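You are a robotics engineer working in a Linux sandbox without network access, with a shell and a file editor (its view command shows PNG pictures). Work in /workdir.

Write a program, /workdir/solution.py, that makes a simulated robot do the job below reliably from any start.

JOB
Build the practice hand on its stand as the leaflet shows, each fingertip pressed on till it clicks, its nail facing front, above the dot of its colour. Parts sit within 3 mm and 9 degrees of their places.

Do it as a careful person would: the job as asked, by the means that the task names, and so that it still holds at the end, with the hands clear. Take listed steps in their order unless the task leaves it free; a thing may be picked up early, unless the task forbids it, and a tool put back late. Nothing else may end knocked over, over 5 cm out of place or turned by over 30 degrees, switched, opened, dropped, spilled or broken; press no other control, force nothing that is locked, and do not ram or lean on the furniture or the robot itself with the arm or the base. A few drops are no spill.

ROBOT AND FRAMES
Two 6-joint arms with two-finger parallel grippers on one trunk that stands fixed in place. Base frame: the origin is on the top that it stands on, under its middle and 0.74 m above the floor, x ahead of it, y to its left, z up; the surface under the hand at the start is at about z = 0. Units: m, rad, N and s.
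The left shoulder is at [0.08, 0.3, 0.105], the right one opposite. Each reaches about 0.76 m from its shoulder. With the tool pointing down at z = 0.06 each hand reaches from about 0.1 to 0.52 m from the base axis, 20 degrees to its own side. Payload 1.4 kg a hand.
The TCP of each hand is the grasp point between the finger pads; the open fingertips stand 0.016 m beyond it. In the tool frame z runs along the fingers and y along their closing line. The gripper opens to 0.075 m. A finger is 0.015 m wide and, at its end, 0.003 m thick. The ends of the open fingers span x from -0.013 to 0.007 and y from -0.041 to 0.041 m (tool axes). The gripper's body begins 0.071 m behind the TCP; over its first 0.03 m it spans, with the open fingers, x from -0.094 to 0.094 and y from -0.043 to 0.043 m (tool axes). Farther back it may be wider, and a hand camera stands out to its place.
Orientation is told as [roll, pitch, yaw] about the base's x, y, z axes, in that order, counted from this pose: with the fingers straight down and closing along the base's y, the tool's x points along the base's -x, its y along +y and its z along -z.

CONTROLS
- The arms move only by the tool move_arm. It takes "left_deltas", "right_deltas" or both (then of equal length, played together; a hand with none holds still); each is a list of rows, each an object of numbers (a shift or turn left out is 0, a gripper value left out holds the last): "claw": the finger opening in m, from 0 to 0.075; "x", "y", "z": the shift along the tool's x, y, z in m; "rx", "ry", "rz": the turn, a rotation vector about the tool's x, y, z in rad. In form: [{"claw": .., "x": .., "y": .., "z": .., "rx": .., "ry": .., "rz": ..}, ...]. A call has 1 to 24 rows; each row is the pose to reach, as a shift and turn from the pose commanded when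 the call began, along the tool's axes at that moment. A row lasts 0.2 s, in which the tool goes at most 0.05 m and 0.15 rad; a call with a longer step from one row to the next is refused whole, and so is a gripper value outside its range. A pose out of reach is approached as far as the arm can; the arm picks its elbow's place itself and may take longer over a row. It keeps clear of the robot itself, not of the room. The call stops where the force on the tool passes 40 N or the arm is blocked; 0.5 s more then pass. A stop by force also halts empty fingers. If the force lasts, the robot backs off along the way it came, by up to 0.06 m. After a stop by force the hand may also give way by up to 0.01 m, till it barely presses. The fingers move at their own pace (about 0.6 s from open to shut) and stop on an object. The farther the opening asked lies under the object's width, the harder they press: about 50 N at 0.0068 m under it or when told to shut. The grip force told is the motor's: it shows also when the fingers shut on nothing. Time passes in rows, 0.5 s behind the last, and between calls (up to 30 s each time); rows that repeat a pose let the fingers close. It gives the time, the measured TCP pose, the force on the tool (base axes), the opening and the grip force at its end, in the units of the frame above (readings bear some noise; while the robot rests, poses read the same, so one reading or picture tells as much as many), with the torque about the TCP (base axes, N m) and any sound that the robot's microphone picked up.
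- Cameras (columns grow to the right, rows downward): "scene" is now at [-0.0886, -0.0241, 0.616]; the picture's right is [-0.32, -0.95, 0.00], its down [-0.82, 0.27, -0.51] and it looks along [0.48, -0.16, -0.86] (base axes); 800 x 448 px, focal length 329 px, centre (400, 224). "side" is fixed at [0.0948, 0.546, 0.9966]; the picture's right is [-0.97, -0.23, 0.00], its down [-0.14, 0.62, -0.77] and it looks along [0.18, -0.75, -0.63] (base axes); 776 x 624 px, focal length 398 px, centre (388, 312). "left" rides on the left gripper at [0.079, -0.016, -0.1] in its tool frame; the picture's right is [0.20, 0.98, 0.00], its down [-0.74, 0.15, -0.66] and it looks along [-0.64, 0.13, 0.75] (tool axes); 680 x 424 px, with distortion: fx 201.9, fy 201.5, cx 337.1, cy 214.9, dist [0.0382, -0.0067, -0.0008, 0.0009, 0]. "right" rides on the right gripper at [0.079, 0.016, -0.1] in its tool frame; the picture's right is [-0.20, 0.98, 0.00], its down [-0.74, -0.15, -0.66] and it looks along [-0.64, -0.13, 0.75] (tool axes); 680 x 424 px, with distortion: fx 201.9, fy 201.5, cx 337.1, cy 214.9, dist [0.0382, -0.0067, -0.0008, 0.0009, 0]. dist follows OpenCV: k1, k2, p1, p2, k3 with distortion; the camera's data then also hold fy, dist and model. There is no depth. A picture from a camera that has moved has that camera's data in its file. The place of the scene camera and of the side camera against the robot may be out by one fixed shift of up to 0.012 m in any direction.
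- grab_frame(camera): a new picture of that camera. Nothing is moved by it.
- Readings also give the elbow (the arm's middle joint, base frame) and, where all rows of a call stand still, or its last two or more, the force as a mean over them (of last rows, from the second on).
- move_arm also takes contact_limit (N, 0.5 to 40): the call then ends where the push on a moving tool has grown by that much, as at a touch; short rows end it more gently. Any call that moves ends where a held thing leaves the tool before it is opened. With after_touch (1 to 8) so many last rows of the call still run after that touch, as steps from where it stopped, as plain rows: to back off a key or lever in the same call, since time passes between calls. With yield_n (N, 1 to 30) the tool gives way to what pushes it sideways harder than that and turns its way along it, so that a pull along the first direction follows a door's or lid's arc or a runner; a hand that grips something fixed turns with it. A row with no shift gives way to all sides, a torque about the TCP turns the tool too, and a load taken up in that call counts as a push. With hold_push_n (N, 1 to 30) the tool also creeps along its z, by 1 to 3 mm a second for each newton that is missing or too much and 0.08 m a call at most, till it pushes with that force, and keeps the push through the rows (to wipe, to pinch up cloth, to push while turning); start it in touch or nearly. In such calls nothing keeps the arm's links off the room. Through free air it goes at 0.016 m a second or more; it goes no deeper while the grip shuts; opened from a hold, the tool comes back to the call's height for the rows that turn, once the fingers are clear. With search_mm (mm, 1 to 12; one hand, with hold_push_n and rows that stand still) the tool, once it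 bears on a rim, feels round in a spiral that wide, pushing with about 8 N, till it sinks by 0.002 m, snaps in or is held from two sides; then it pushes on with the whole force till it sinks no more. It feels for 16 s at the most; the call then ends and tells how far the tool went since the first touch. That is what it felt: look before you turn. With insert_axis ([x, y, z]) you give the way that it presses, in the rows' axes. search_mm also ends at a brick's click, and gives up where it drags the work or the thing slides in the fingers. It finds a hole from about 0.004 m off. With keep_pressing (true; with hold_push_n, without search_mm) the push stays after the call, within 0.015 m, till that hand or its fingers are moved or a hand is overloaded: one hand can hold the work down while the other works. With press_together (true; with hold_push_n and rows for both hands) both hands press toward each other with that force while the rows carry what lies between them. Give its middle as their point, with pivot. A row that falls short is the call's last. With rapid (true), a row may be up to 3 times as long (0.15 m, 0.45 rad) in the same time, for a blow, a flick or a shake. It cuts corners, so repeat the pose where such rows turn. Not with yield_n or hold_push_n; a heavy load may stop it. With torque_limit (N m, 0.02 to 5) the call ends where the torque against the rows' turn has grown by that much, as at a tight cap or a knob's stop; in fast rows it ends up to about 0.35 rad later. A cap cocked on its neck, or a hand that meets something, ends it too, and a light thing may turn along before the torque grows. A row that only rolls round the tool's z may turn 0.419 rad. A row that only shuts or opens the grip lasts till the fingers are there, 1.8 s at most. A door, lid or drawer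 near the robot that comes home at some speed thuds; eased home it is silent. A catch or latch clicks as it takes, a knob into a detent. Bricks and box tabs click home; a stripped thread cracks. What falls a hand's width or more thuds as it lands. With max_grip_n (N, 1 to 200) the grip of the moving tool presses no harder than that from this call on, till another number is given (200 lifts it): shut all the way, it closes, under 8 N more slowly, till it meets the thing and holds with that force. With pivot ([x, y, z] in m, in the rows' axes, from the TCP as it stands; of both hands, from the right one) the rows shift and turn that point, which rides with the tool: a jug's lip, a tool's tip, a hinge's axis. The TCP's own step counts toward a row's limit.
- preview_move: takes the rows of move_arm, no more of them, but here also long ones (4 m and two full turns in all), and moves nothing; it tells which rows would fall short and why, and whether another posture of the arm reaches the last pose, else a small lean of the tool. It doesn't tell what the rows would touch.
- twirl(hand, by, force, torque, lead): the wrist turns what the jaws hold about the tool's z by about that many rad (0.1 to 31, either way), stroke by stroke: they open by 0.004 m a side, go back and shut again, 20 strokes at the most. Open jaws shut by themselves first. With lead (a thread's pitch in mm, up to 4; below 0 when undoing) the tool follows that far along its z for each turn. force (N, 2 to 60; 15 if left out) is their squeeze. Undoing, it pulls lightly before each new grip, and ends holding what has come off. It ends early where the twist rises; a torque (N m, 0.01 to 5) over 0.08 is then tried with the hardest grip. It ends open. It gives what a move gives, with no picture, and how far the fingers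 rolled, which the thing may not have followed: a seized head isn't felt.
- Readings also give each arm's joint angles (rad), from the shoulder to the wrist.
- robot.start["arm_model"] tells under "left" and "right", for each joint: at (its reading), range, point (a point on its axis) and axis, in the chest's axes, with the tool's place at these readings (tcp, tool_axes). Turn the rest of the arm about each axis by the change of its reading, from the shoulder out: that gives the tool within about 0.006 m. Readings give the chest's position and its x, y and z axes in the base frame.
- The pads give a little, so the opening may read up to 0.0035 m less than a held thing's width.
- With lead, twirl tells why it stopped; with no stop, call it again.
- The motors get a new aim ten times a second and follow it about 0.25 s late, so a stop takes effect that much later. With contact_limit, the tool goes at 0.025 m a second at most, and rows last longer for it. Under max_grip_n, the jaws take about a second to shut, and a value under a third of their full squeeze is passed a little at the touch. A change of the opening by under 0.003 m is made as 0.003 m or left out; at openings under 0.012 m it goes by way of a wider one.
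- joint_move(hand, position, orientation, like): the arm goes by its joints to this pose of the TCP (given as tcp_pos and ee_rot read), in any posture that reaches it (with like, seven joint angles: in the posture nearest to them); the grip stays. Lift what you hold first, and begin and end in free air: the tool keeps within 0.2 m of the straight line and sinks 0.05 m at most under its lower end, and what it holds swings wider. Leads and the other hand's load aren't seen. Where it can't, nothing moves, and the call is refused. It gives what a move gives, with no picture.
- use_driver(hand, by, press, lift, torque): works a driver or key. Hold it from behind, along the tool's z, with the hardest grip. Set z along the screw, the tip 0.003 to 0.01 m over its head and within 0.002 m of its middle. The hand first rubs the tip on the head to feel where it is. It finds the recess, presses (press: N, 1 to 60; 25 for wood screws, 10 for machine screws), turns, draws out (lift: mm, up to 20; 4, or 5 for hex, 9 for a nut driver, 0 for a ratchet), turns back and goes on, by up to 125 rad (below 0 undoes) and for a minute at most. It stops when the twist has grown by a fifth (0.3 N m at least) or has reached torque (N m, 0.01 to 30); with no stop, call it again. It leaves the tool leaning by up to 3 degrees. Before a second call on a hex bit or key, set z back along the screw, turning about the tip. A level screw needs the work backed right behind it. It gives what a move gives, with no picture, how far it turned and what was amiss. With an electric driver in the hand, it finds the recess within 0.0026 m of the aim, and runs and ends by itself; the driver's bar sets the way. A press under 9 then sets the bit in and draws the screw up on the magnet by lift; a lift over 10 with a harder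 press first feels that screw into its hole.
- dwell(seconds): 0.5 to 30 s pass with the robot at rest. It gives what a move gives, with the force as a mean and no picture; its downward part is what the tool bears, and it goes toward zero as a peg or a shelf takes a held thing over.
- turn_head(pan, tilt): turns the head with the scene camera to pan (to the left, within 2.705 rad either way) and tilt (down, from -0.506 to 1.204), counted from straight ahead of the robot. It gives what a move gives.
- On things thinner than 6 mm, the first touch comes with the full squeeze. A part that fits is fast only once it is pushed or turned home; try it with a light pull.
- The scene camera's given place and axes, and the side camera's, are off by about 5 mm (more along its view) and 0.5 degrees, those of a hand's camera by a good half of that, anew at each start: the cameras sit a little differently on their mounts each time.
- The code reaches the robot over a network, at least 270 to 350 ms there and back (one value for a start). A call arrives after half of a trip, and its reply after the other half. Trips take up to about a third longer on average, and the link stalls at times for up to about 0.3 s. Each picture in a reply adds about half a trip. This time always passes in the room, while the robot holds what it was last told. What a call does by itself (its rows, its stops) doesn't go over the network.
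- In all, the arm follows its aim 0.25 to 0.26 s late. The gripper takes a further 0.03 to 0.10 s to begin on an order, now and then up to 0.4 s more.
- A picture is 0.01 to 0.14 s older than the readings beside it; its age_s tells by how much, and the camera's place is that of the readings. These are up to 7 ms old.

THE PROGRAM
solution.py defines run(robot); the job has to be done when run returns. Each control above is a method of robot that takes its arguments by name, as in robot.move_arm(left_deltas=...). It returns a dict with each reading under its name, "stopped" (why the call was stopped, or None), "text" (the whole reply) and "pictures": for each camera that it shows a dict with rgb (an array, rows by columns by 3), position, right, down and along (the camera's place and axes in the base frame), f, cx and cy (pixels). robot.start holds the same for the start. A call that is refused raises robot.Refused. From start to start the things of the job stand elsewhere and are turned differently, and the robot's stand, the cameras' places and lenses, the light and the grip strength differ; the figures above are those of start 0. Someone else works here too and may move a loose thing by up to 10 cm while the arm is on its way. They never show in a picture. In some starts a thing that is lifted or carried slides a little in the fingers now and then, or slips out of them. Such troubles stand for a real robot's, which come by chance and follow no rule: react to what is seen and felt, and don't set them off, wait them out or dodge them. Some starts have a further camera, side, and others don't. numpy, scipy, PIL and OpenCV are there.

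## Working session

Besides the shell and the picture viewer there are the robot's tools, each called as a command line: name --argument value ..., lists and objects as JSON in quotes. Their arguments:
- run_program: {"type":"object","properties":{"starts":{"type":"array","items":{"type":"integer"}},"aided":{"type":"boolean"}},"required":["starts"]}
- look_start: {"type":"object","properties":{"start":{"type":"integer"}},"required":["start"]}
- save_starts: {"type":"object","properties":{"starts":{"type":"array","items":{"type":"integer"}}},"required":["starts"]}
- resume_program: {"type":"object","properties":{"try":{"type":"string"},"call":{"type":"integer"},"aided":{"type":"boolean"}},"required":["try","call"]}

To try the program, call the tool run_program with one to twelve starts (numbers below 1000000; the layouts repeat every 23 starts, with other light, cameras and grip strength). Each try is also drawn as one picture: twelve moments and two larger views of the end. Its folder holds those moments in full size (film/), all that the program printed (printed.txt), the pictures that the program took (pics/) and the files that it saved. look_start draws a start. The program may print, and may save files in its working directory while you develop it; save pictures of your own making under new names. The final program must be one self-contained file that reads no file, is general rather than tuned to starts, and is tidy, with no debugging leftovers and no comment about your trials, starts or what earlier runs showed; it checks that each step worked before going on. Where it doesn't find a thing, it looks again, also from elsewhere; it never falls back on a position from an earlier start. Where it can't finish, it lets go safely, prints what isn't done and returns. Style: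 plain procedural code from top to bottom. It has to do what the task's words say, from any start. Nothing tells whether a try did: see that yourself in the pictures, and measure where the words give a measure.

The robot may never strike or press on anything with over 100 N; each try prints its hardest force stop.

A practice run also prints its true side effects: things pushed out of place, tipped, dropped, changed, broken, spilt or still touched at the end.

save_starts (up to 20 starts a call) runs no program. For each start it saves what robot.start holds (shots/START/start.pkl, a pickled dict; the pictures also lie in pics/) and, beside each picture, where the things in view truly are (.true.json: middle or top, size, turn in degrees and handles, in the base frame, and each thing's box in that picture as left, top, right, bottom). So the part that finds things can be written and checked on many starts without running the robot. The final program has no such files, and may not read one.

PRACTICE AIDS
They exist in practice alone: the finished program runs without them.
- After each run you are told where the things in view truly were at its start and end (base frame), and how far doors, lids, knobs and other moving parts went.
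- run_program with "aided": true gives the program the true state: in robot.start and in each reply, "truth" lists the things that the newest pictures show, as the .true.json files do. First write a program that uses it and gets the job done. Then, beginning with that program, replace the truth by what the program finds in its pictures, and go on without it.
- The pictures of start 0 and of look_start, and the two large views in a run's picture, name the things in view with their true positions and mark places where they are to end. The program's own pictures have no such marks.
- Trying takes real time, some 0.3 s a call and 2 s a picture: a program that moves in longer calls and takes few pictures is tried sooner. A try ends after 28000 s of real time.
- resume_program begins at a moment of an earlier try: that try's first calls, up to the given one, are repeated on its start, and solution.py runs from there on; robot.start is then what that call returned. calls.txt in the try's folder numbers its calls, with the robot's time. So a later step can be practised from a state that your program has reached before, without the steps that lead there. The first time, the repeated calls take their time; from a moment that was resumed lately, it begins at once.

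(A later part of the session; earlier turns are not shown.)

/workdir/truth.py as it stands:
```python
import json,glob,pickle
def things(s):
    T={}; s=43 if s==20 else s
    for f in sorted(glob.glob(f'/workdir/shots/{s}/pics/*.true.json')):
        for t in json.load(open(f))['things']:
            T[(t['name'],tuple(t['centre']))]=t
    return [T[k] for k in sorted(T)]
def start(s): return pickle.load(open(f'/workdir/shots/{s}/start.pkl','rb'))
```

```bash
cd /workdir; cat src/m_run.py; cat xl.py; cat lg.py
```

```text
# ---------------------------------------------------------------- the job

STEPS = (['wrist'], ['palm'], ['thumb', 'little finger', 'ring finger', 'index finger', 'long finger'],
         ['red tip', 'blue tip', 'teal tip', 'pink tip', 'yellow tip'])


def hand_shots(job):
    """Close pictures of the hand on its stand."""
    return close_shots(job, carry(where(job, 'stand'), 0.14 * EZ), lambda home: [unit(EZ + turn(EZ * angle) @ home) for angle in (-0.9, 0.9)])


def overview(job):
    """Pictures of the whole table, from a little elsewhere each time."""
    aside, shots = np.eye(6)[0] * 0.15 * np.sin(2.4 * job['surveys']), []
    job['surveys'] += 1
    for hand in HANDS:
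        for q in SURVEYS[hand]:
            swing_to(job, hand, q + aside)
            shots.append(take_shot(job, hand))
        swing_to(job, hand, PARKED[hand])
    return shots


def survey(job):
    """Look over the table, keep what is still where it was, and find everything else."""
    shots = overview(job)
    if job['tried'] and job['tried'][-1][0] not in job['placed']:
        forget(job, job['tried'][-1][0])
    for name in known(job):
        loosen(job, name, doubt(2, 1, 0, 0) if name in PLATES else doubt(0.5, 1))
    if known(job):
        check_things(job, shots, known(job))
    lost = [name for name in PLATES if name not in known(job)]
    if lost:
        find_plates(job, shots, lost)
        require(set(PLATES) <= set(known(job)), 'the leaflet, the stand or a holder is not seen')
    if set(lost) & set(HOLDERS):
        tell_holders(job, shots)
    doubtful, job['room'] = missing(job), []
    for name in doubtful:
        put(job, name, *expected_place(job, name))
    map_clutter(job, shots)
    if doubtful:
        check_things(job, shots + (hand_shots(job) if job['placed'].intersection(doubtful) else []), doubtful)
    strike_off_lost(job)
    find_loose(job, shots)


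def strike_off_lost(job):
    for record in (job['placed'], job['done']):
        record.intersection_update(known(job))


def move_part(job, hand, name, grip, place):
    """Take a part and put it at a place; a tip that already sits on its stud is only pressed on."""
    grasp(job, hand, name, grip)
    if name not in job['placed']:
        lift(job, hand, name)
        (insert if place['socket'] else set_down)(job, hand, name, place['on'], place['seat'])
    if place['final']:
        job['arms'][hand]['haven'] = place
        job['placed'].add(name)
        if name in TIPS:
            press(job, hand, name)
        job['done'].add(name)
    let_go(job, hand, name, place)


def build(job):
    """Do what is left of the leaflet's steps."""
    for step in STEPS:
        for _ in range(5 * len(step)):
            left = [name for name in step if name not in job['done']]
            plans = ((name, plan_moves(job, name)) for name in left if name in known(job))
            name, moves = next((each for each in plans if each[1]), (None, None))
            if moves:
                move_part(job, moves[0][0], name, *moves[0][1:])
            else:
                break
        left = [name for name in step if name not in job['done']]
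        require(not left, 'the ' + ', '.join(left) + ' cannot be found or reached')


def clear_hands(job):
    """Empty both hands and park them."""
    for hand in HANDS:
        if job['arms'][hand]['holds']:
            put_back(job, hand)
        if job['surveys']:
            park(job, hand)
        else:
            take_aim(job, hand)
            rise(job, hand)
            swing_to(job, hand, PARKED[hand])


def work(job):
    """Take up the job from how things stand, and check the finished hand."""
    clear_hands(job)
    survey(job)
    build(job)
    check_things(job, hand_shots(job), list(SEATS))
    strike_off_lost(job)
    require(job['done'].issuperset(SEATS), 'a part is no longer in its place')
    clear_hands(job)


def run(robot):
    job = new_job(robot)
    if any(attempt(work, job) for _ in range(10)):
        print('The practice hand is built.')
    else:
        attempt(clear_hands, job)
        print('Not done: ' + (', '.join(name for name in SEATS if name not in job['done']) or 'parking the arms') + '.')
"experiment helpers: logging wrappers"
import sys; sys.path.insert(0,'/workdir')
exec(open('/workdir/dv.py').read())
import truth as TR
NV=[0]; CALLS=[0]; T0=time.process_time()
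class Spy:
    def __init__(s,r): s.r=r; s.start=r.start; s.Refused=r.Refused; s.lastpic=None; s.truth=None
    def __getattr__(s,k):
        f=getattr(s.r,k)
        def g(**a):
            CALLS[0]+=1; r=f(**a)
            if k=='grab_frame': s.lastpic=r['pictures'][a['camera']]; s.truth=r.get('truth')
            else:
                extra=[l for l in r['text'].split('\n') if l and not l.startswith(('left_','right_','chest','clock','head','right joints allow','left joints allow','stops so far'))]
                if extra or r['stopped']: print('   ! call',CALLS[0],k,r['stopped'],extra)
            return r
        return g
def state(job): return deepcopy({k:v for k,v in job.items() if k not in('robot','reading')})
def mm(v): return ' '.join('%.1f'%(x*1e3) for x in v)
def short(n): return n[:3]+n[5:6].strip()
def jpg(p): return dict(p,rgb=cv2.imencode('.png',p['rgb'])[1])
def terr(job,name):
    "error of a held part against the truth, relative to a plate in view"
    T=job['robot'].truth or []
    for ref in('stand','finger holder','palm holder'):
        r=[t for t in T if TN.get(t['name'])==ref]; c=[t for t in T if TN.get(t['name'])==name or TN.get(t['name'])=='finger' and name in('ring finger','index finger')]
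        if r and c:
            P=where(job,ref); H=SHAPES[name]['hull']; mid=(H.min(0)+H.max(0))/2; est=carry(inverse(P)@where(job,name),mid)
            if norm(est[:2])>.17: continue
            Q=pose(turn(EZ*r[0]['yaw']*DEG),[*r[0]['centre'][:2],PLATES[ref]*MM]); t=min(c,key=lambda t:norm(carry(inverse(Q),np.array(t['centre']))-est))
            R=(inverse(P)@where(job,name))[:3,:3]; yaw=(np.arctan2(R[1,0],R[0,0])/DEG-(t['yaw']-r[0]['yaw'])+90)%180-90
            return ' ERR %s tilt %.0f/%d yaw %.0f'%(mm(est-carry(inverse(Q),np.array(t['centre']))),np.arccos(R[2,2])/DEG,t['tilt'],yaw)
    return ''
_look=look
def look(job,hand,names=None,tries=1,tag=''):
    before={n:inverse(camera_of(job,hand))@where(job,n) for n in known(job)}; pre=state(job)
    v=_look(job,hand,names,tries); NV[0]+=1; os.makedirs('views',exist_ok=True)
    held=job['arms'][hand]['holds']; f=sys._getframe(1)
    tag=tag or (f.f_back.f_code.co_name+'?' if f.f_code.co_name in('make_sure','check_hold') else f.f_code.co_name)
    print('  look',NV[0],tag,' '.join('%s %.0f'%(short(n),100*x['support']) for n,x in v['lines'].items() if len(x['uv'])>25),'' if held is None else '| '+mm(offset(before[held],inverse(v['camera'])@where(job,held)))+terr(job,held))
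    cv2.imwrite('views/%03d.jpg'%NV[0],draw(v,v['lines'],3,(200,70,280,220),'%d %s'%(NV[0],tag)))
    pickle.dump(dict(pic=jpg(job['robot'].lastpic),state=state(job),pre=pre,hand=hand,tag=tag),open('views/%03d.pkl'%NV[0],'wb'))
    return v
def checkpoint(job,name,**more):
    pickle.dump((state(job),more),open(f'cp_{name}.pkl','wb')); 
def resume(robot,path):
    job,more=pickle.load(open(path,'rb')); job['robot']=Spy(robot); note(job,robot.start if 'right_tcp_pos' in robot.start else robot.dwell(seconds=.5)); return job,more
def desc(G): return 't%.0f p%.0f'%(np.degrees(np.arctan2((-G[2,0]),-G[2,2])),np.degrees(np.arctan2(-G[0,1],G[1,1])))
def pdesc(p): return 'SEAT' if p['final'] else str(p['on'])[:1]+('sock' if p['socket'] else 'up' if p['seat'][2,2]>.9 else 'lie')
def F(job,h):
    r=job['reading']; return np.array(r.get(h+'_mean force',r[h+'_wrist_force']))
def FT(job,h): return 'F '+' '.join('%.0f'%x for x in F(job,h))+' gap %.1f'%(job['arms'][h]['gap']*1e3)
def start_of(robot): return int(os.getcwd().split('start')[-1])
def wrap(name,after):
    f=globals()[name]
    def g(*a,**k):
        c=CALLS[0]; r=f(*a,**k); after(r,CALLS[0]-c,*a,**k); return r
    g.__name__=name; globals()[name]=g
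def cpu(): return 'cpu %.0f call %d'%(time.process_time()-T0,CALLS[0])
wrap('trim',lambda r,c,job,h,rid,goal,*a:print('    trim',c,mm(offset(goal,where(job,h)@rid))))
wrap('land',lambda r,c,job,h,n,on,S,aside:print('   land',mm(aside[:2]),':',mm(misfit(job,n,on,S)-np.eye(6)[2]*peg_length(n)),FT(job,h)))
wrap('push',lambda r,c,job,h,n,on,S,st:print('   push','wiggle %g'%st[0][2] if len(st)>8 else '%.1f %gN'%(st[-1][0]*1e3,st[-1][1]),':',mm(r),FT(job,h)))
wrap('let_go',lambda r,c,job,h,n,pl:print('RESULT',n,pdesc(pl),n in job['done'],mm(offset(SEATS[n][1] if pl['final'] else pl['seat'],job['things'][n]['pose'])),cpu()))
wrap('plan_moves',lambda P,c,job,n:print('PLAN',n,' > '.join(h[0].upper()+' '+desc(g['tool'])+' '+pdesc(p) for h,g,p in P)+' %.1f'%P[0][2]['total'] if P else 'NONE',cpu()))
wrap('identify',lambda n,c,job,spot,shots:print('IDENT',n,spot['middle'],len(shots),'' if n is None else 'tilt %.0f'%(np.arccos(where(job,n)[2,2])/DEG),cpu()))
wrap('search_near',lambda r,c,job,v,n,sp:print('   search',n,r))
wrap('check_things',lambda r,c,job,shots,n:print('CHECK missing',missing(job),cpu()))
wrap('grasp',lambda r,c,job,h,n,g:print('   grasped',FT(job,h),'of %.1f'%(g['width']*1e3)))
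def attempt(step,*d):
    try: step(*d)
    except Exception as e:
        import traceback; tb=traceback.extract_tb(e.__traceback__)
        print('TROUBLE',repr(e),'>'.join('%s:%d'%(f.name,f.lineno) for f in tb if f.name not in('g','attempt','require')),cpu()); NT[0]+=1
        if NT[0]>MAXT or 'robot' in type(e).__module__.lower() and 'Refused' not in repr(e): raise SystemExit
        return False
    return True
NT=[0]; MAXT=5
_new_job=new_job
def new_job(robot): return _new_job(Spy(robot))
_mp=move_part
def move_part(job,hand,name,grip,place):
    checkpoint(job,'%d'%CALLS[0],move=(hand,name,grip,place)); _mp(job,hand,name,grip,place)
_ov=overview
def overview(job):
    checkpoint(job,'%d'%CALLS[0]); sh=_ov(job); pickle.dump((state(job),[dict(s,picture=jpg(s['picture'])) for s in sh]),open('survey%d.pkl'%job['surveys'],'wb')); return sh
_press=press
def press(job,hand,name):
    on,S=SEATS[name]; a=misfit(job,name,on,S); fork=dict(job,**deepcopy({k:job[k] for k in('arms','things','cov','random')})); shake(fork,on); look(fork,hand,tag='engaged'); print('   engaged',mm(a),'seen',mm(misfit(fork,name,on,S)))
    _press(job,hand,name)
def logged(main):
    def run(robot):
        out=sys.stdout; sys.stdout=open('log.txt','w',buffering=1)
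        try: main(robot)
        except SystemExit: pass
        except Exception:
            import traceback; traceback.print_exc(file=sys.stdout)
        print('END',cpu()); sys.stdout=out
    return run
"lg.py NNN [start]: compact summary of run logs"
import sys,glob,re
for d in sorted(glob.glob('/workdir/runs/%03d_start%s'%(int(sys.argv[1]),sys.argv[2] if len(sys.argv)>2 else '*')),key=lambda d:int(d.split('start')[-1])):
    out=[]; cur=None
    for l in open(d+'/log.txt'):
        w=l.split()
        if not w or "['stops so far" in l: continue
        if l.startswith('PLAN'):
            p=l[5:].split(' cpu')[0]; cur=dict(t=p.replace(' finger','').replace(' tip','').replace(' SEAT',''),land=0,wig=0,x=''); out.append(cur)
        elif w[0]=='land' and cur: cur['land']+=1
        elif w[0]=='push' and cur:
            if w[1]=='wiggle': cur['wig']+=1
            elif w[2]!='2N': cur['press']=w[2]+'(%.0f,%.0f)'%(float(w[4]),float(w[5]))
        elif w[0]=='engaged' and cur: cur['x']+=' e%s/%s'%(w[3],w[10])
        elif w[0]=='search' and cur and w[-1]=='True': cur['x']+=' S!'
        elif w[0]=='!' :
            if 'snap' in l and cur: cur['x']+=' snap'
            else: out.append('\n   '+l.strip()[:200]+'\n'); 
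        elif w[0] in('TROUBLE','Traceback','Not','END') or 'Error' in w[0]: out.append('\n   '+l.strip()[:260]+'\n')
        elif w[0]=='CHECK': out.append(l.split(' cpu')[0].replace('CHECK missing ','miss').replace("'",''))
        elif w[0]=='IDENT': out.append('ID '+l[6:].split('[')[0]+l.split(']')[1].split(' cpu')[0].replace(' tilt ','/').strip())
        elif w[0]=='The': out.append('BUILT')
    print('##',d.split('/')[-1],'; '.join(o if isinstance(o,str) else o['t']+(' L%d'%o['land'] if o['land']>1 else '')+(' W%d'%o['wig'] if o['wig'] else '')+o['x']+' '+o.get('press','') for o in out).replace('\n; ','\n   ').replace('; \n','\n').replace(' ;',';').replace('\n   \n','\n').rstrip())
```

run_program --starts '[0,1,3,4]' --aided true

```text
start 0: the program ran to its end; ended at 2640 s after 1250 calls; force stops 0; side effects: none; picture: runs/034_start0/film.png
truly, at the start (base frame, m): hand stand middle [0.213, -0.192, 0.012], turned 91.0 degrees; practice little finger middle [0.367, -0.513, 0.033], turned -100.0 degrees; wrist piece middle [0.19, 0.1, 0.031], turned -175.0 degrees; palm piece middle [0.377, 0.112, 0.055], turned -84.0 degrees; practice finger middle [0.38, -0.436, 0.041], turned -100.0 degrees; practice long finger middle [0.36, -0.551, 0.047], turned -100.0 degrees; practice finger middle [0.353, -0.589, 0.041], turned -100.0 degrees; practice thumb middle [0.406, -0.368, 0.027], turned 156.0 degrees; blue fingertip middle [0.274, -0.457, 0.034], turned -100.0 degrees; teal fingertip middle [0.254, -0.572, 0.034], turned -100.0 degrees; yellow fingertip middle [0.281, -0.419, 0.034], turned -100.0 degrees; pink fingertip middle [0.261, -0.534, 0.034], turned -100.0 degrees; red fingertip middle [0.268, -0.496, 0.034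], turned -100.0 degrees; finger holder middle [0.317, -0.504, 0.012], turned -100.0 degrees; palm holder middle [0.328, 0.108, 0.01], turned -84.0 degrees; purple t-shirt middle [0.449, -0.806, 0.046], its own corners (two of the hem, then the upper outer ends) [[0.547, -0.849, 0.002], [0.515, -0.83, 0.002], [0.545, -0.767, 0.031], [0.544, -0.78, 0.004]], the middle of its top edge [0.39, -0.785, 0.079], 12% lying open
truly, at the end (base frame, m): hand stand middle [0.213, -0.192, 0.012], turned 91.0 degrees; practice little finger middle [0.206, -0.225, 0.163], turned -88.0 degrees; wrist piece middle [0.205, -0.193, 0.037], turned -89.0 degrees; palm piece middle [0.205, -0.179, 0.097], turned 91.0 degrees; practice finger middle [0.206, -0.204, 0.171], turned -89.0 degrees; practice long finger middle [0.206, -0.181, 0.177], turned 90.0 degrees; practice finger middle [0.206, -0.159, 0.171], turned -89.0 degrees; practice thumb middle [0.205, -0.132, 0.129], turned -89.0 degrees; blue fingertip middle [0.206, -0.225, 0.201], turned 89.0 degrees; teal fingertip middle [0.206, -0.204, 0.217], turned 92.0 degrees; yellow fingertip middle [0.206, -0.182, 0.229], turned 93.0 degrees; pink fingertip middle [0.206, -0.159, 0.217], turned 92.0 degrees; red fingertip middle [0.206, -0.132, 0.165], turned 88.0 degrees; practice nail stick middle [0.718, -0.43, 0.014], turned -170.0 degrees; buffer block middle [0.657, -0.55, 0.023], turned -111.0 degrees; finger holder middle [0.317, -0.504, 0.012], turned -100.0 degrees
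truly, parts that move: nail drill bit turns from 0 (shut) to 360 (open) degrees: -0 at the start, -0 to -0 on the way, -0 at the end

start 1: the program ran to its end; ended at 2199 s after 919 calls; force stops 1, the hardest at 40 N; side effects: none; picture: runs/034_start1/film.png
truly, at the start (base frame, m): hand stand middle [0.139, 0.06, 0.012], turned 4.0 degrees; practice little finger middle [0.321, -0.217, 0.033], turned -87.0 degrees; wrist piece middle [0.228, 0.294, 0.033], turned -96.0 degrees; palm piece middle [0.333, 0.283, 0.055], turned -96.0 degrees; practice finger middle [0.316, -0.139, 0.041], turned -87.0 degrees; practice long finger middle [0.323, -0.256, 0.047], turned -87.0 degrees; practice finger middle [0.326, -0.295, 0.041], turned -87.0 degrees; practice thumb middle [0.201, -0.404, 0.01], turned 16.0 degrees; blue fingertip middle [0.218, -0.184, 0.034], turned -87.0 degrees; teal fingertip middle [0.225, -0.301, 0.034], turned -87.0 degrees; yellow fingertip middle [0.216, -0.145, 0.034], turned -87.0 degrees; pink fingertip middle [0.223, -0.262, 0.034], turned -87.0 degrees; red fingertip middle [0.221, -0.223, 0.034], turned -87.0 degrees; palm holder middle [0.283, 0.289, 0.01], turned -96.0 degrees; finger holder middle [0.271, -0.22, 0.012], turned -87.0 degrees; practice hand leaflet middle [0.525, 0.14, 0.133], turned -90.0 degrees
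truly, at the end (base frame, m): hand stand middle [0.139, 0.06, 0.012], turned 4.0 degrees; wrist piece middle [0.138, 0.068, 0.037], turned -175.0 degrees; palm piece middle [0.152, 0.068, 0.097], turned 5.0 degrees; practice long finger middle [0.15, 0.068, 0.177], turned 5.0 degrees; practice finger middle [0.172, 0.07, 0.171], turned 5.0 degrees; practice thumb middle [0.2, 0.072, 0.129], turned 5.0 degrees; gel polish bottle middle [0.694, -0.613, 0.181], turned -176.0 degrees; nail drill charger plug middle [0.728, -0.585, 0.08], turned -180.0 degrees; purple t-shirt middle [0.399, -0.556, 0.046], its own corners (two of the hem, then the upper outer ends) [[0.497, -0.599, 0.002], [0.465, -0.58, 0.002], [0.495, -0.517, 0.031], [0.494, -0.53, 0.004]], the middle of its top edge [0.34, -0.535, 0.079], 12% lying open; nail drill charger cord middle [0.789, -0.512, 0.017]; buffer block middle [0.614, -0.302, 0.023], turned -110.0 degrees; nail drill charger middle [0.888, -0.38, 0.024], turned 180.0 degrees; nail drill middle [0.905, -0.38, 0.037], turned 180.0 degrees; palm holder middle [0.283, 0.289, 0.01], turned -96.0 degrees
truly, parts that move: nail drill bit turns from 0 (shut) to 360 (open) degrees: -0 at the start, -0 to -0 on the way, -0 at the end

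start 3: the program ran to its end; ended at 1492 s after 715 calls; force stops 0; side effects: none; picture: runs/034_start3/film.png
truly, at the start (base frame, m): hand stand middle [0.273, -0.211, 0.012], turned 57.0 degrees; practice little finger middle [0.367, -0.495, 0.033], turned -86.0 degrees; wrist piece middle [0.271, 0.119, 0.033], turned -98.0 degrees; palm piece middle [0.375, 0.104, 0.055], turned -98.0 degrees; practice finger middle [0.362, -0.418, 0.041], turned -86.0 degrees; practice long finger middle [0.369, -0.534, 0.047], turned -86.0 degrees; practice finger middle [0.372, -0.573, 0.041], turned -86.0 degrees; practice thumb middle [0.124, -0.58, 0.01], turned 98.0 degrees; blue fingertip middle [0.264, -0.463, 0.034], turned -86.0 degrees; teal fingertip middle [0.282, -0.595, 0.024], turned -47.0 degrees; yellow fingertip middle [0.28, -0.403, 0.024], turned -178.0 degrees; pink fingertip middle [0.269, -0.541, 0.034], turned -86.0 degrees; red fingertip middle [0.266, -0.502, 0.034], turned -86.0 degrees; finger holder middle [0.317, -0.499, 0.012], turned -86.0 degrees; palm holder middle [0.326, 0.111, 0.01], turned -98.0 degrees; purple t-shirt middle [0.449, -0.806, 0.046], its own corners (two of the hem, then the upper outer ends) [[0.547, -0.849, 0.002], [0.515, -0.83, 0.002], [0.545, -0.767, 0.031], [0.544, -0.78, 0.004]], the middle of its top edge [0.39, -0.785, 0.079], 12% lying open
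truly, at the end (base frame, m): hand stand middle [0.273, -0.211, 0.012], turned 57.0 degrees; practice little finger middle [0.247, -0.234, 0.163], turned 57.0 degrees; wrist piece middle [0.266, -0.207, 0.037], turned -123.0 degrees; palm piece middle [0.273, -0.196, 0.097], turned 57.0 degrees; practice finger middle [0.259, -0.216, 0.171], turned 56.0 degrees; practice long finger middle [0.271, -0.198, 0.177], turned 56.0 degrees; practice finger middle [0.283, -0.179, 0.171], turned 57.0 degrees; practice thumb middle [0.299, -0.155, 0.129], turned -123.0 degrees; blue fingertip middle [0.248, -0.234, 0.201], turned 56.0 degrees; teal fingertip middle [0.26, -0.216, 0.216], turned 59.0 degrees; yellow fingertip middle [0.272, -0.198, 0.228], turned 59.0 degrees; pink fingertip middle [0.284, -0.179, 0.216], turned 58.0 degrees; red fingertip middle [0.299, -0.156, 0.164], turned 58.0 degrees; finger holder middle [0.317, -0.498, 0.012], turned -86.0 degrees

start 4: the program ran to its end; ended at 1290 s after 633 calls; force stops 0; side effects: none; picture: runs/034_start4/film.png
truly, at the start (base frame, m): hand stand middle [0.28, -0.225, 0.012], turned -18.0 degrees; practice little finger middle [0.355, -0.475, 0.033], turned -90.0 degrees; wrist piece middle [0.131, 0.127, 0.019], turned -83.0 degrees; palm piece middle [0.376, 0.144, 0.055], turned -84.0 degrees; practice finger middle [0.355, -0.397, 0.041], turned -90.0 degrees; practice long finger middle [0.355, -0.514, 0.047], turned -90.0 degrees; practice finger middle [0.355, -0.553, 0.041], turned -90.0 degrees; practice thumb middle [0.211, -0.589, 0.027], turned -92.0 degrees; blue fingertip middle [0.255, -0.436, 0.034], turned -90.0 degrees; teal fingertip middle [0.255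, -0.553, 0.034], turned -90.0 degrees; yellow fingertip middle [0.236, -0.391, 0.024], turned 21.0 degrees; pink fingertip middle [0.255, -0.514, 0.034], turned -90.0 degrees; red fingertip middle [0.255, -0.475, 0.034], turned -90.0 degrees; palm holder middle [0.326, 0.139, 0.01], turned -83.0 degrees; finger holder middle [0.305, -0.475, 0.012], turned -90.0 degrees; purple t-shirt middle [0.449, -0.806, 0.046], its own corners (two of the hem, then the upper outer ends) [[0.547, -0.849, 0.002], [0.515, -0.83, 0.002], [0.545, -0.767, 0.031], [0.544, -0.78, 0.004]], the middle of its top edge [0.39, -0.785, 0.079], 12% lying open
truly, at the end (base frame, m): hand stand middle [0.28, -0.225, 0.012], turned -18.0 degrees; practice little finger middle [0.251, -0.207, 0.163], turned -18.0 degrees; wrist piece middle [0.283, -0.217, 0.037], turned 162.0 degrees; palm piece middle [0.294, -0.221, 0.097], turned -18.0 degrees; practice finger middle [0.272, -0.213, 0.171], turned -18.0 degrees; practice long finger middle [0.293, -0.22, 0.177], turned -18.0 degrees; practice finger middle [0.313, -0.227, 0.171], turned -17.0 degrees; practice thumb middle [0.34, -0.236, 0.129], turned -18.0 degrees; blue fingertip middle [0.251, -0.207, 0.2], turned -20.0 degrees; teal fingertip middle [0.272, -0.213, 0.216], turned -20.0 degrees; yellow fingertip middle [0.293, -0.221, 0.228], turned -20.0 degrees; pink fingertip middle [0.313, -0.227, 0.217], turned -20.0 degrees; red fingertip middle [0.34, -0.236, 0.164], turned -19.0 degrees; finger holder middle [0.305, -0.475, 0.012], turned -90.0 degrees
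```

```bash
cd /workdir; python lg.py 34
```

```text
## 034_start0 miss[wrist, thumb]; ID wrist 4/8; ID thumb 4/1; wrist R t15 p180 0.5; palm L t-15 p-0 psock > L t35 p180 6.2; palm L t35 p180 0.7; thumb R t20 p180 0.9; little R t35 p90 1.0; ring R t25 p165 1.7; index R t35 p90 0.9; long R t35 p-15 1.9; red R t15 p-0 1.5 e6.0/5.9 snap 15.5N(1,1); blue R t5 p-0 pup > L t45 p180 5.9; blue L t45 p180 2.9 L2 S! 
   TROUBLE RuntimeError('a pose is out of reach') work:103>build:79>move_part:82>move_part:61>insert:170>slide_home:151>push:141>bear:112 cpu 68 call 474
   miss[little finger, blue tip]; miss[little finger, blue tip]; ID blue tip 4/1; ID little finger 4/89; little R t90 p-105 flie > R t45 p-105 fsock > R t35 p-30 15.7; little R t90 p-105 flie > R t45 p-105 fsock > R t35 p-30 17.1; little R t45 p-105 fsock > R t35 p-30 9.4; little R t35 p-30 2.5; blue L t45 p180 3.7 S! 
   TROUBLE RuntimeError('a pose is out of reach') work:103>build:79>move_part:82>move_part:61>insert:164>carry_over:89>follow:67 cpu 115 call 704
   TROUBLE RuntimeError('a pose is out of reach') lift:62>follow:67 cpu 115 call 704
   miss[blue tip]; miss[blue tip]; ID blue tip 4/1; blue L t45 p180 4.2 S! 
   TROUBLE RuntimeError('a pose is out of reach') work:103>build:79>move_part:82>move_part:61>insert:175>follow:67 cpu 131 call 793
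   miss[blue tip]; miss[blue tip]; ID blue tip 4/2; blue L t45 p180 5.0 L3 W1 e6.0/6.2 snap 23N(-2,0); teal R t5 p-0 pup > L t45 p180 5.8; teal L t45 p180 2.8 L2 e5.7/5.4 snap 18.5N(1,1); pink R t5 p-0 pup > L t35 p180 5.4; pink L t35 p180 2.3 L2 e5.9/6.1 snap 20N(2,1); yellow R t5 p-0 pup > L t45 p180 6.1; yellow L t45 p180 3.1 L2 e5.0/5.3 snap 20N(2,0); miss[blue tip]
   TROUBLE RuntimeError('a part is no longer in its place') work:106 cpu 184 call 1205
   miss[blue tip]; miss[blue tip]; ID None 4
   TROUBLE RuntimeError('the blue tip cannot be found or reached') work:103>build:83 cpu 195 call 1250
   END cpu 195 call 1250
## 034_start1 miss[thumb]; ID None 4; ID thumb 4/89; wrist L t5 p-0 0.6; palm L t5 p-0 0.9; thumb R t90 p-90 flie > R t50 p-90 fsock > R t25 p-0 12.4; thumb R t50 p-90 fsock > R t25 p-0 6.4; thumb R t25 p-0 1.2 L2; little R t30 p90 0.8; ring R t30 p90 1.4; index R t30 p90 0.7; long R t30 p90 1.8; red L t30 p-0 2.6 e5.5/6.1 snap 23N(-0,-0); blue R t20 p90 2.8 e5.5/5.4 snap 23N(-0,-1); teal R t30 p45 5.9 e5.9/5.7 snap 20N(-1,-1); pink R t30 p30 5.4 L3 W1 e5.7/5.7 snap 18.5N(-0,-1); yellow R t30 p90 2.6 e5.5/5.6 snap 20N(-1,-1); miss[index finger, pink tip]
   TROUBLE RuntimeError('a part is no longer in its place') work:106 cpu 92 call 635
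   miss[index finger, long finger, ring finger, pink tip, yellow tip, teal tip]; miss[index finger, pink tip]; ID None 4; ID None 4
   TROUBLE RuntimeError('the index finger cannot be found or reached') work:103>build:83 cpu 110 call 701
   miss[index finger, ring finger, pink tip, teal tip]; miss[index finger, ring finger, pink tip, teal tip]; ID None 4; ID None 4; ID None 4
   TROUBLE RuntimeError('the ring finger, index finger cannot be found or reached') work:103>build:83 cpu 140 call 779
   miss[index finger, long finger, ring finger, pink tip, yellow tip, teal tip]; miss[index finger, long finger, ring finger, pink tip, yellow tip, teal tip]; ID None 4; ID None 4
   TROUBLE RuntimeError('the ring finger, index finger, long finger cannot be found or reached') work:103>build:83 cpu 163 call 847
   miss[index finger, long finger, ring finger, pink tip, yellow tip, teal tip]; miss[index finger, long finger, ring finger, pink tip, yellow tip, teal tip]; ID None 4
   ! call 896 move_arm stopped in row 20 (right hand): the force on the tool passed its limit at 40 N (the readings are from after the stop); the commanded pose is now the measured one ['stopped in row 2
   TROUBLE RuntimeError('the move was stopped (stopped in row 20 (right hand): the force on the tool passed its limit at 40 N (the readings are from after the stop); the commanded pose is now the measured one)') travel:91>go_to:99>follow:76>send:56 cpu 178 call 8
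   ID None 3; ID None 4
   TROUBLE RuntimeError('the ring finger, index finger, long finger cannot be found or reached') work:103>build:83 cpu 187 call 919
   END cpu 187 call 919
## 034_start3 miss[thumb, yellow tip, teal tip]; ID yellow tip 4/92; ID teal tip 4/91; ID thumb 4/89; wrist R t20 p180 0.5; palm L t5 p-0 psock > R t35 p-0 4.5; palm R t35 p-0 0.7; thumb R t55 p-135 plie > L t50 p-135 8.3; thumb L t70 p-135 3.5 L2; little R t30 p-0 0.9; ring R t25 p-0 0.8; index R t25 p-0 0.6; long R t35 p-0 1.0; red R t15 p-0 1.3 e5.7/5.9 snap 23N(3,1); blue R t40 p-0 2.9 e5.9/6.2 snap 15.5N(-1,1); teal R t50 p-75 7.1 S! e6.0/5.8 snap 20N(-2,0); pink R t30 p-0 2.2 W1 e5.6/5.7 snap 20N(-1,1); yellow R t70 p-90 plie > L t55 p-90 9.8; yellow L t55 p-90 3.8 e5.1/5.8 snap 24.5N(0,1); miss[]; BUILT
   END cpu 95 call 715
## 034_start4 miss[wrist, thumb, yellow tip]; ID wrist 4/94; ID thumb 4/0; ID yellow tip 4/92; wrist L t-60 p-90 plie > R t55 p90 8.5; wrist R t55 p90 2.5; palm L t55 p-0 1.1 L2; thumb R t20 p180 0.8; little R t30 p-0 0.9; ring R t20 p-0 0.8; index R t25 p-0 0.6; long R t30 p-0 0.9; red R t10 p-0 1.2 e6.0/6.4 snap 18.5N(2,0); blue R t35 p-0 2.6 e5.7/5.8 snap 18.5N(-2,-0); teal R t35 p-0 2.7 e5.9/5.8 snap 14N(-1,-0); pink R t25 p-0 2.0 e5.7/5.6 snap 18.5N(-0,-1); yellow R t55 p-90 pup > R t35 p-0 8.7; yellow R t35 p-0 2.8 e5.9/5.9 snap 18.5N(-1,0); miss[]; BUILT
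   END cpu 93 call 633
```

```bash
cd /workdir; grep -n "PLAN blue" runs/034_start0/log.txt | head; awk '/PLAN blue/{c++} c==2' runs/034_start0/log.txt | cut -c1-200 | head -60
```

```text
194:PLAN blue tip R t5 p-0 pup > L t45 p180 SEAT 5.9 cpu 62 call 399
209:PLAN blue tip L t45 p180 SEAT 2.9 cpu 64 call 427
315:PLAN blue tip L t45 p180 SEAT 3.7 cpu 112 call 680
338:PLAN blue tip L t45 p180 SEAT 4.2 cpu 127 call 761
368:PLAN blue tip L t45 p180 SEAT 5.0 cpu 145 call 849
PLAN blue tip L t45 p180 SEAT 2.9 cpu 64 call 427
  look 101 grasp? leae 29 sta 72 palh 88 redi 48 yelw 31 blut 50 
  look 102 grasp? leae 28 sta 69 palh 86 redi 52 yelw 34 blut 47 
    trim 1 0.6 0.5 -0.6 3.1 -2.3 -5.9
  look 103 grasp leae 32 palh 74 yelw 27 blut 33 
    trim 2 0.1 0.1 0.3 1.8 3.6 -6.1
  look 104 grasp leae 30 sta 69 palh 76 yelw 31 blut 44 | 0.0 -0.5 0.1 -0.8 2.6 -1.5 ERR 0.4 1.0 -0.2 tilt 1/0 yaw -1
   grasped F -1 2 0 gap 14.0 of 14.5
  look 105 lift? leae 27 sta 69 palh 93 yelw 35 blut 56 | 0.1 -0.0 0.0 -1.1 0.6 3.3 ERR 0.4 1.0 0.1 tilt 1/1 yaw -0
  look 106 carry_over? leae 47 finr 96 pal 82 ind 70 yelw 60 blut 58 | 0.1 -0.0 -0.0 -1.9 1.3 11.2 ERR 2.4 -0.0 -0.0 tilt 1/2 yaw -0
  look 107 carry_over? leae 46 finr 97 pal 82 ind 75 yelw 66 blut 60 | -0.0 0.0 0.0 -1.2 3.3 7.1 ERR 2.4 0.0 -0.1 tilt 1/2 yaw -0
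  look 108 land? leae 46 finr 92 pal 69 ind 67 lonf 42 | -0.0 0.0 0.0 -0.1 2.3 -3.4 ERR 1.6 0.8 -0.4 tilt 0/1 yaw -0
    trim 4 -0.4 0.8 -1.8 4.5 -13.3 -19.9
  look 109 land? leae 45 finr 91 pal 73 ind 48 lonf 34 | -0.0 0.0 0.0 -0.1 1.3 -2.6 ERR 1.7 0.8 0.2 tilt 0/2 yaw 0
    trim 0 0.1 -0.0 -0.9 3.6 -11.4 -19.7
   land 0.0 0.0 : 0.5 0.5 1.5 1.9 -5.8 -20.5 F -3 10 -7 gap 14.0
  look 110 land? leae 37 finr 92 pal 80 ind 72 blut 44 | -0.2 0.0 0.0 0.7 7.8 -2.9 ERR 2.4 0.2 0.3 tilt 0/2 yaw 0
   search blue tip True
  look 111 land? leae 43 finr 95 pal 80 ind 71 blut 49 | 0.1 0.1 -0.1 1.2 4.2 -4.0 ERR 2.8 0.4 0.4 tilt 10/2 yaw -0
    trim 4 0.0 -0.6 -0.9 5.4 145.0 29.9
  look 112 land? leae 37 finr 90 pal 70 ind 32 blut 59 | 0.1 0.0 0.1 -1.4 4.6 -0.2 ERR 2.8 -0.7 0.1 tilt 9/2 yaw -0
    trim 4 -0.4 0.2 -3.2 2.8 137.8 25.8
   land 0.0 0.0 : -1.7 -0.0 -1.7 0.3 150.2 25.2 F 1 -1 1 gap 14.0
TROUBLE RuntimeError('a pose is out of reach') work:103>build:79>move_part:82>move_part:61>insert:170>slide_home:151>push:141>bear:112 cpu 68 call 474
  look 113 lift? leae 44 finr 94 pal 78 ind 70 lonf 44 blut 54 | 0.1 0.0 0.0 -2.5 -1.6 -4.2 ERR 2.8 0.5 0.2 tilt 10/2 yaw -0
  look 114 carry_over? leae 32 palh 90 blut 49 | -0.2 -0.1 -0.2 -2.6 -6.6 -4.3 ERR -0.3 0.8 0.3 tilt 1/11 yaw -1
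  look 115 carry_over? leae 33 palh 94 blut 49 | -0.1 -0.0 -0.1 -0.6 -6.9 -4.8 ERR 0.0 0.8 0.1 tilt 1/11 yaw -1
  look 116 set_down? leae 35 palh 81 blut 55 | 0.1 -0.0 0.0 -1.2 -3.1 -1.6 ERR -0.3 0.6 -0.1 tilt 1/10 yaw -1
    trim 0 0.5 0.5 0.7 7.0 -5.3 -3.1
  look 117 let_go? leae 30 palh 89 blut 52 
RESULT blue tip pup False 0.8 0.5 -0.6 -16.4 22.3 6.9 cpu 69 call 488
CHECK missing ['little finger', 'blue tip'] cpu 71 call 521
CHECK missing ['little finger', 'blue tip'] cpu 75 call 528
IDENT blue tip [0.235 0.021 0.032] 4 tilt 1 cpu 81 call 539
IDENT little finger [ 0.31  -0.31   0.016] 4 tilt 89 cpu 87 call 554
PLAN little finger R t90 p-105 flie > R t45 p-105 fsock > R t35 p-30 SEAT 15.7 cpu 96 call 560
  look 118 grasp? leae 42 sta 95 finr 83 lite 53 yelw 65 
  look 119 grasp? leae 37 sta 99 finr 99 lite 54 yelw 64 
    trim 0 0.4 -0.0 0.5 -4.6 -21.5 -11.1
  look 120 grasp leae 32 finr 97 lite 45 
    trim 0 -0.7 0.3 0.8 -6.1 3.8 -2.1
  look 121 grasp leae 33 finr 97 lite 49 | -0.1 -0.1 0.3 -5.6 1.6 -1.9 ERR 0.3 0.1 -0.5 tilt 90/89 yaw -1
   grasped F -1 -1 0 gap 14.2 of 15.5
  look 122 lift? leae 54 finr 99 lite 52 yelw 64 | -0.1 -0.2 0.1 -4.0 1.1 -3.0 ERR 0.6 0.4 -0.5 tilt 90/90 yaw -1
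  look 123 carry_over? sta 82 finr 94 wri 82 pal 70 lite 54 yelw 67 | 0.0 -0.0 -0.0 -1.8 -0.3 -2.0 ERR -0.1 -0.3 0.1 tilt 89/89 yaw -1
  look 124 carry_over? sta 82 finr 95 wri 81 pal 69 lite 55 yelw 68 | -0.0 -0.0 0.0 -0.8 0.1 -2.7 ERR -0.0 -0.3 0.1 tilt 89/89 yaw -1
  look 125 set_down? sta 84 finr 93 wri 83 pal 72 lite 56 yelw 70 | -0.0 -0.0 0.0 -0.4 0.7 -1.5 ERR -0.2 -0.5 0.3 tilt 89/89 yaw -1
    trim 2 -1.0 1.7 0.7 -4.0 2.5 -3.4
  look 126 let_go? sta 85 finr 94 wri 83 pal 75 lite 57 yelw 63 
RESULT little finger flie False -0.2 -0.1 -0.3 22.6 1.9 8.7 cpu 98 call 584
PLAN little finger R t90 p-105 flie > R t45 p-105 fsock > R t35 p-30 SEAT 17.1 cpu 102 call 584
  look 127 grasp? sta 90 finr 91 wri 82 pal 74 lite 58 yelw 66 
  look 128 grasp? sta 84 finr 96 wri 86 pal 74 lite 56 yelw 65 
    trim 1 -0.8 -0.5 0.2 -5.0 7.0 -0.2
  look 129 grasp sta 84 finr 89 wri 83 lite 54 yelw 64 
    trim 3 0.0 0.3 0.3 -19.1 3.4 -4.9
  look 130 grasp sta 79 finr 88 wri 82 pal 66 lite 53 yelw 74 | 0.5 -0.2 0.1 -7.8 -4.4 -3.0 ERR -0.6 -0.2 0.2 tilt 90/89 yaw -1
   grasped F -0 0 0 gap 14.0 of 15.5
  look 131 lift? sta 85 finr 96 wri 85 pal 77 lite 54 yelw 67 | -0.0 -0.0 0.0 -3.2 1.2 -5.3 ERR -0.2 -0.4 0.5 tilt 90/89 yaw -1
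  look 132 carry_over? leae 3 finr 93 lite 52 yelw 72 | 0.0 -0.0 0.0 -0.1 -0.1 -4.2 ERR 0.4 0.4 0.3 tilt 90/90 yaw -1
```

```bash
cd /workdir; cat src/h_move.py src/b_arm.py
```

```text
# ---------------------------------------------------------------- moving
# A joint stays behind its aim by its friction, so each aim is set ahead by the lag last seen in that direction.

PLAY = np.array([8, 19, 18, 21, 21, 13]) * 0.001
STICKING = 0.0025
ROW_KEYS = ('x', 'y', 'z', 'rx', 'ry', 'rz')
JOINT_SETS = [np.flatnonzero(k >> np.arange(6) & 1) for k in range(64)]


def require(condition, trouble):
    if not condition:
        raise RuntimeError(trouble)


def attempt(step, *details):
    """Do a step, and tell whether it worked."""
    try:
        step(*details)
    except Exception as trouble:
        print(f'Trouble in {step.__name__}: {trouble}.')
        return False
    return True


def take_aim(job, hand):
    """Set the arm's aim to where the arm is, so that it is known again."""
    reading, arm = job['reading'], job['arms'][hand]
    arm.update(aim=arm['read'], effort=np.zeros(6))
    try:
        note(job, job['robot'].joint_move(hand=hand, position=list(reading[hand + '_tcp_pos']), orientation=list(reading[hand + '_ee_rot'])))
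        arm['aim_known'] = True
    except job['robot'].Refused:
        arm['aim_known'] = False


def send(job, hand, aims, claw=None, stride=1.0, **options):
    """Take the arm's aim through these joint angles, with rows added where a step is too long for one."""
    arm, steps = job['arms'][hand], []
    require(np.isfinite(aims).all(), 'a pose is out of reach')
    if not arm['aim_known']:
        take_aim(job, hand)
    aims = [arm['aim'], *np.clip(aims, LOWEST + 0.004, HIGHEST - 0.004)]
    for a, b in zip(aims, aims[1:]):
        step = offset(forward(FOOT[hand], a), forward(FOOT[hand], b))
        count = int(max(norm(step[:3]) / 0.042, norm(step[3:]) / 0.13, abs(b - a).max() / 0.25) / stride) + 1
        steps += list(np.linspace(a, b, count + 1)[1:])
    for k in range(0, len(steps), 24):
        now = forward(FOOT[hand], arm['aim'])
        rows = [dict(zip(ROW_KEYS, offset(now, T).tolist())) for T in forward(FOOT[hand], np.array(steps[k:k + 24]))]
        rows = rows if claw is None else [dict(row, claw=float(np.clip(claw, 0, 0.075))) for row in rows]
        note(job, job['robot'].move_arm(**{hand + '_deltas': rows}, **options))
        stopped = job['reading']['stopped'] or ('it fell short' if 'short by' in job['reading']['text'] else None)
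        arm.update(aim=steps[k:k + 24][-1], aim_known=not stopped, refused=arm['refused'] + [arm['read']] * bool(stopped))
        require(not stopped, f'the move was stopped ({stopped})')


def lag_of(arm, way):
    """The lead that joints need to go their way (1 or -1), or to rest midway (0)."""
    return arm['lag'].mean(0) + way * np.diff(arm['lag'], axis=0)[0] / 2


def follow(job, hand, path, claw=None, stride=1.0):
    """Take the links through these angles and leave them at rest."""
    arm, path = job['arms'][hand], np.array(path)
    require(np.isfinite(path).all(), 'a pose is out of reach')
    last, going, way, aims = joints_of(job, hand), np.zeros(6), arm['way'], []
    for q, read in zip(path, path - misreading(arm) - sag(path)):
        moving = (abs(q - last) > 0.0008) | (np.sign(q - last) == going)
        going, last = np.where(moving, np.sign(q - last), going), np.where(moving, q, last)
        way = np.where(going == 0, way, going)
        aims.append(read + BACKLASH * way + lag_of(arm, going))
    wanted = aims[-1] - lag_of(arm, going)
    arm.update(way=way, effort=np.zeros(6))
    send(job, hand, aims + aims[-1:] * 2 + [wanted + lag_of(arm, 0)], claw, stride)
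    short = np.clip(wanted - arm['read'], -0.008, 0.008)
    arm['lag'] += 0.4 * short * np.array([going < 0, going > 0])
    arm['lag'] = np.clip(arm['lag'], PLAY * [[-2.0], [0.1]], PLAY * [[-0.1], [2.0]])


def straight(job, hand, T, step=0.006):
    """Joint angles that take the tool from where it is to T in a straight line."""
    now = where(job, hand)
    way, about = T[:3, 3] - now[:3, 3], offset(now, T)[3:]
    count = int(max(norm(way) / step, norm(about) / (6 * step))) + 1
    return backward(foot_of(job, hand), np.array([pose(now[:3, :3] @ turn(about * t), now[:3, 3] + way * t) for t in np.arange(1, count + 1) / count]))


def trim(job, hand, riding, goal, allowed, times=4):
    """Bring a pose that rides on the tool to the goal by turning few joints, since each one stops a little off."""
    for _ in range(times):
        q, T = joints_of(job, hand), where(job, hand) @ riding
        error, slopes = offset(T, goal) / allowed, joint_slopes(foot_of(job, hand), q, T) / allowed[:, None]
        best, least = np.zeros(6), error @ error - 1
        for joints in JOINT_SETS[1:]:
            change = np.zeros(6)
            change[joints] = np.linalg.lstsq(slopes[:, joints], error, rcond=None)[0]
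            left = norm(error - slopes @ change) ** 2 + ((0.7 * STICKING * slopes[:, joints]) ** 2).sum() + (norm(change) / 0.05) ** 2
            if left < least:
                best, least = change, left
        if not best.any():
            return
        follow(job, hand, [q + best])


def bear(job, hand, riding, steps):
    """Push with a point that rides on the tool: each step is a pose for it and a force and torque in its axes."""
    arm, foot, aims = job['arms'][hand], foot_of(job, hand), []
    for T, wrench in steps:
        q, above = backward(foot, np.array([T, T @ shift(0, 0, 0.004)]) @ inverse(riding))
        require(np.isfinite([q, above]).all(), 'a pose is out of reach')
        arm.update(effort=joint_slopes(foot, q, T).T @ wrench, way=np.sign(q - above))
        aims.append(q - misreading(arm) - sag(q, arm['effort']) + BACKLASH * arm['way'] + lag_of(arm, np.clip((q - above) / 0.003, -1, 1)) + arm['effort'] / STIFFNESS)
    send(job, hand, aims)


def relax(job, hand):
    """Stop pushing, and leave the links where they are."""
    arm = job['arms'][hand]
    read = arm['read'] + arm['sag'] - sag(arm['read'])
    arm['effort'] = np.zeros(6)
    send(job, hand, [read + lag_of(arm, 0)] * 2)


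# ---------------------------------------------------------------- the arms' geometry

HANDS = ('left', 'right')
SIDE = {'left': 1, 'right': -1}
OTHER = {'left': 'right', 'right': 'left'}
POINTING_DOWN = np.diag([-1.0, 1, -1])
AXES = (2, 1, 1, 1, 0, 2)
LINKS = np.array([[0, 0, 0.105], [0.02, 0, 0], [0, 0, 0.264], [-0.06, 0, 0.245], [0, 0, 0.0739], [0, 0, 0]])
TCP = shift(0.044, 0, 0.1665)
LOWEST = np.array([-2.58, -1.536, 0.5, -1.536, -1.536, -2.059])
HIGHEST = np.array([2.58, 2.059, 3.054, 1.536, 1.536, 2.059])
MASSES = ((1, [0, 0, 0.13], 1.0), (2, [-0.05, 0, 0.13], 0.9), (3, [0, 0, 0.06], 0.45), (4, [0.04, 0, 0], 0.4), (5, [0, 0, 0.06], 0.8))
FLEX = np.array([0, 0.74, 0.59, 3.8, 10.2, 0]) * 0.001
DROOP = np.array([0, 0.6, 0.4, 1.9, 1.7, 0]) * 0.001
BACKLASH = np.array([2.7, 1.1, 0.1, 0.2, 0.9, 0.3]) * 0.001
STIFFNESS = np.array([80.0, 80, 80, 10, 10, 10])
FOOT = {hand: shift(0.06, 0.3 * SIDE[hand], 0) for hand in HANDS}
PARKED = {hand: np.array([0.9 * SIDE[hand], -0.45, 1.35, 1.2, 0, 0]) for hand in HANDS}
FOOT_LEAN = np.array([5.4, 0.5, -1.5, -1.3, -16.6, 0]) * 0.001
MOUNT = {hand: spin(EZ, (-90 - 11.7 * SIDE[hand]) * DEG) @ spin(EX, 41.06 * DEG) @ spin(EZ, np.pi) for hand in HANDS}
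MOUNT = {hand: moved(MOUNT[hand], [0.079, -0.0163 * SIDE[hand], -0.1003]) for hand in HANDS}


def link_frames(foot, q):
    """Poses of the six links, and last of the tool, for joint angles q (..., 6)."""
    frames = [foot]
    for k, axis in enumerate(AXES):
        a, b = (axis + 1) % 3, (axis + 2) % 3
        step = np.tile(shift(*LINKS[k]), q.shape[:-1] + (1, 1))
        step[..., a, a] = step[..., b, b] = np.cos(q[..., k])
        step[..., b, a], step[..., a, b] = np.sin(q[..., k]), -np.sin(q[..., k])
        frames.append(frames[-1] @ step)
    return frames[1:] + [frames[-1] @ TCP]


def forward(foot, q):
    return link_frames(foot, q)[-1]


def backward(foot, T):
    """Joint angles for the tool poses T (..., 4, 4); nan where they are out of reach."""
    T = inverse(foot) @ T @ inverse(TCP)
    x, y, z = np.moveaxis(T[..., :3, 3], -1, 0)
    swivel = np.arctan2(y, x)
    c, s = np.cos(swivel)[..., None], np.sin(swivel)[..., None]
    out, aside = c * T[..., 0, :3] + s * T[..., 1, :3], c * T[..., 1, :3] - s * T[..., 0, :3]
    pitch = np.arctan2(out[..., 2], T[..., 2, 2]) % (2 * np.pi)
    x = np.hypot(x, y) - LINKS[1, 0] - LINKS[4, 2] * np.sin(pitch)
    z = z - LINKS[0, 2] - LINKS[4, 2] * np.cos(pitch)
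    upper, lower = norm(LINKS[2]), norm(LINKS[3])
    bend = (x * x + z * z - upper ** 2 - lower ** 2) / (2 * upper * lower)
    bend = np.arccos(np.where(abs(bend) < 1, bend, np.nan))
    shoulder = np.arctan2(x, z) - np.arctan2(lower * np.sin(bend), upper + lower * np.cos(bend))
    elbow = bend - np.arctan2(LINKS[3, 0], LINKS[3, 2])
    return np.stack([swivel, shoulder, elbow, pitch - shoulder - elbow, -np.arcsin(aside[..., 2].clip(-1, 1)),
                     np.arctan2(aside[..., 0], aside[..., 1])], -1)


def joint_slopes(foot, q, T):
    """The nudge of pose T, which rides on the tool, for a turn of each joint."""
    return np.array([swing(F, T)[:, 3 + axis] for F, axis in zip(link_frames(foot, q), AXES)]).T


def torques(frames, place, force):
    """The torque about each joint of a force at a place."""
    joints = np.stack([F[..., :3, 3] for F in frames[:6]], -2)
    axes = np.stack([F[..., :3, axis] for F, axis in zip(frames, AXES)], -2)
    return (np.cross(place[..., None, :] - joints, force) * axes).sum(-1)


def sag(q, effort=0.0):
    """How far the links hang off what their motors read, under their weight and the torques of a push."""
    frames = link_frames(np.eye(4), q)
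    load = sum(torques(frames, frames[k][..., :3, :3] @ middle + frames[k][..., :3, 3], -9.81 * mass * EZ) * (np.arange(6) <= k)
               for k, middle, mass in MASSES) - effort
    return FLEX * load + DROOP * np.tanh(load / 0.1)


def read_tool(reading, hand):
    return pose(Rotation.from_euler('xyz', reading[hand + '_ee_rot']).as_matrix() @ POINTING_DOWN, reading[hand + '_tcp_pos'])


def camera_as_told(picture):
    U, _, V = np.linalg.svd(np.c_[picture['right'], picture['down'], picture['along']])
    return pose(U @ V, picture['position'])
```

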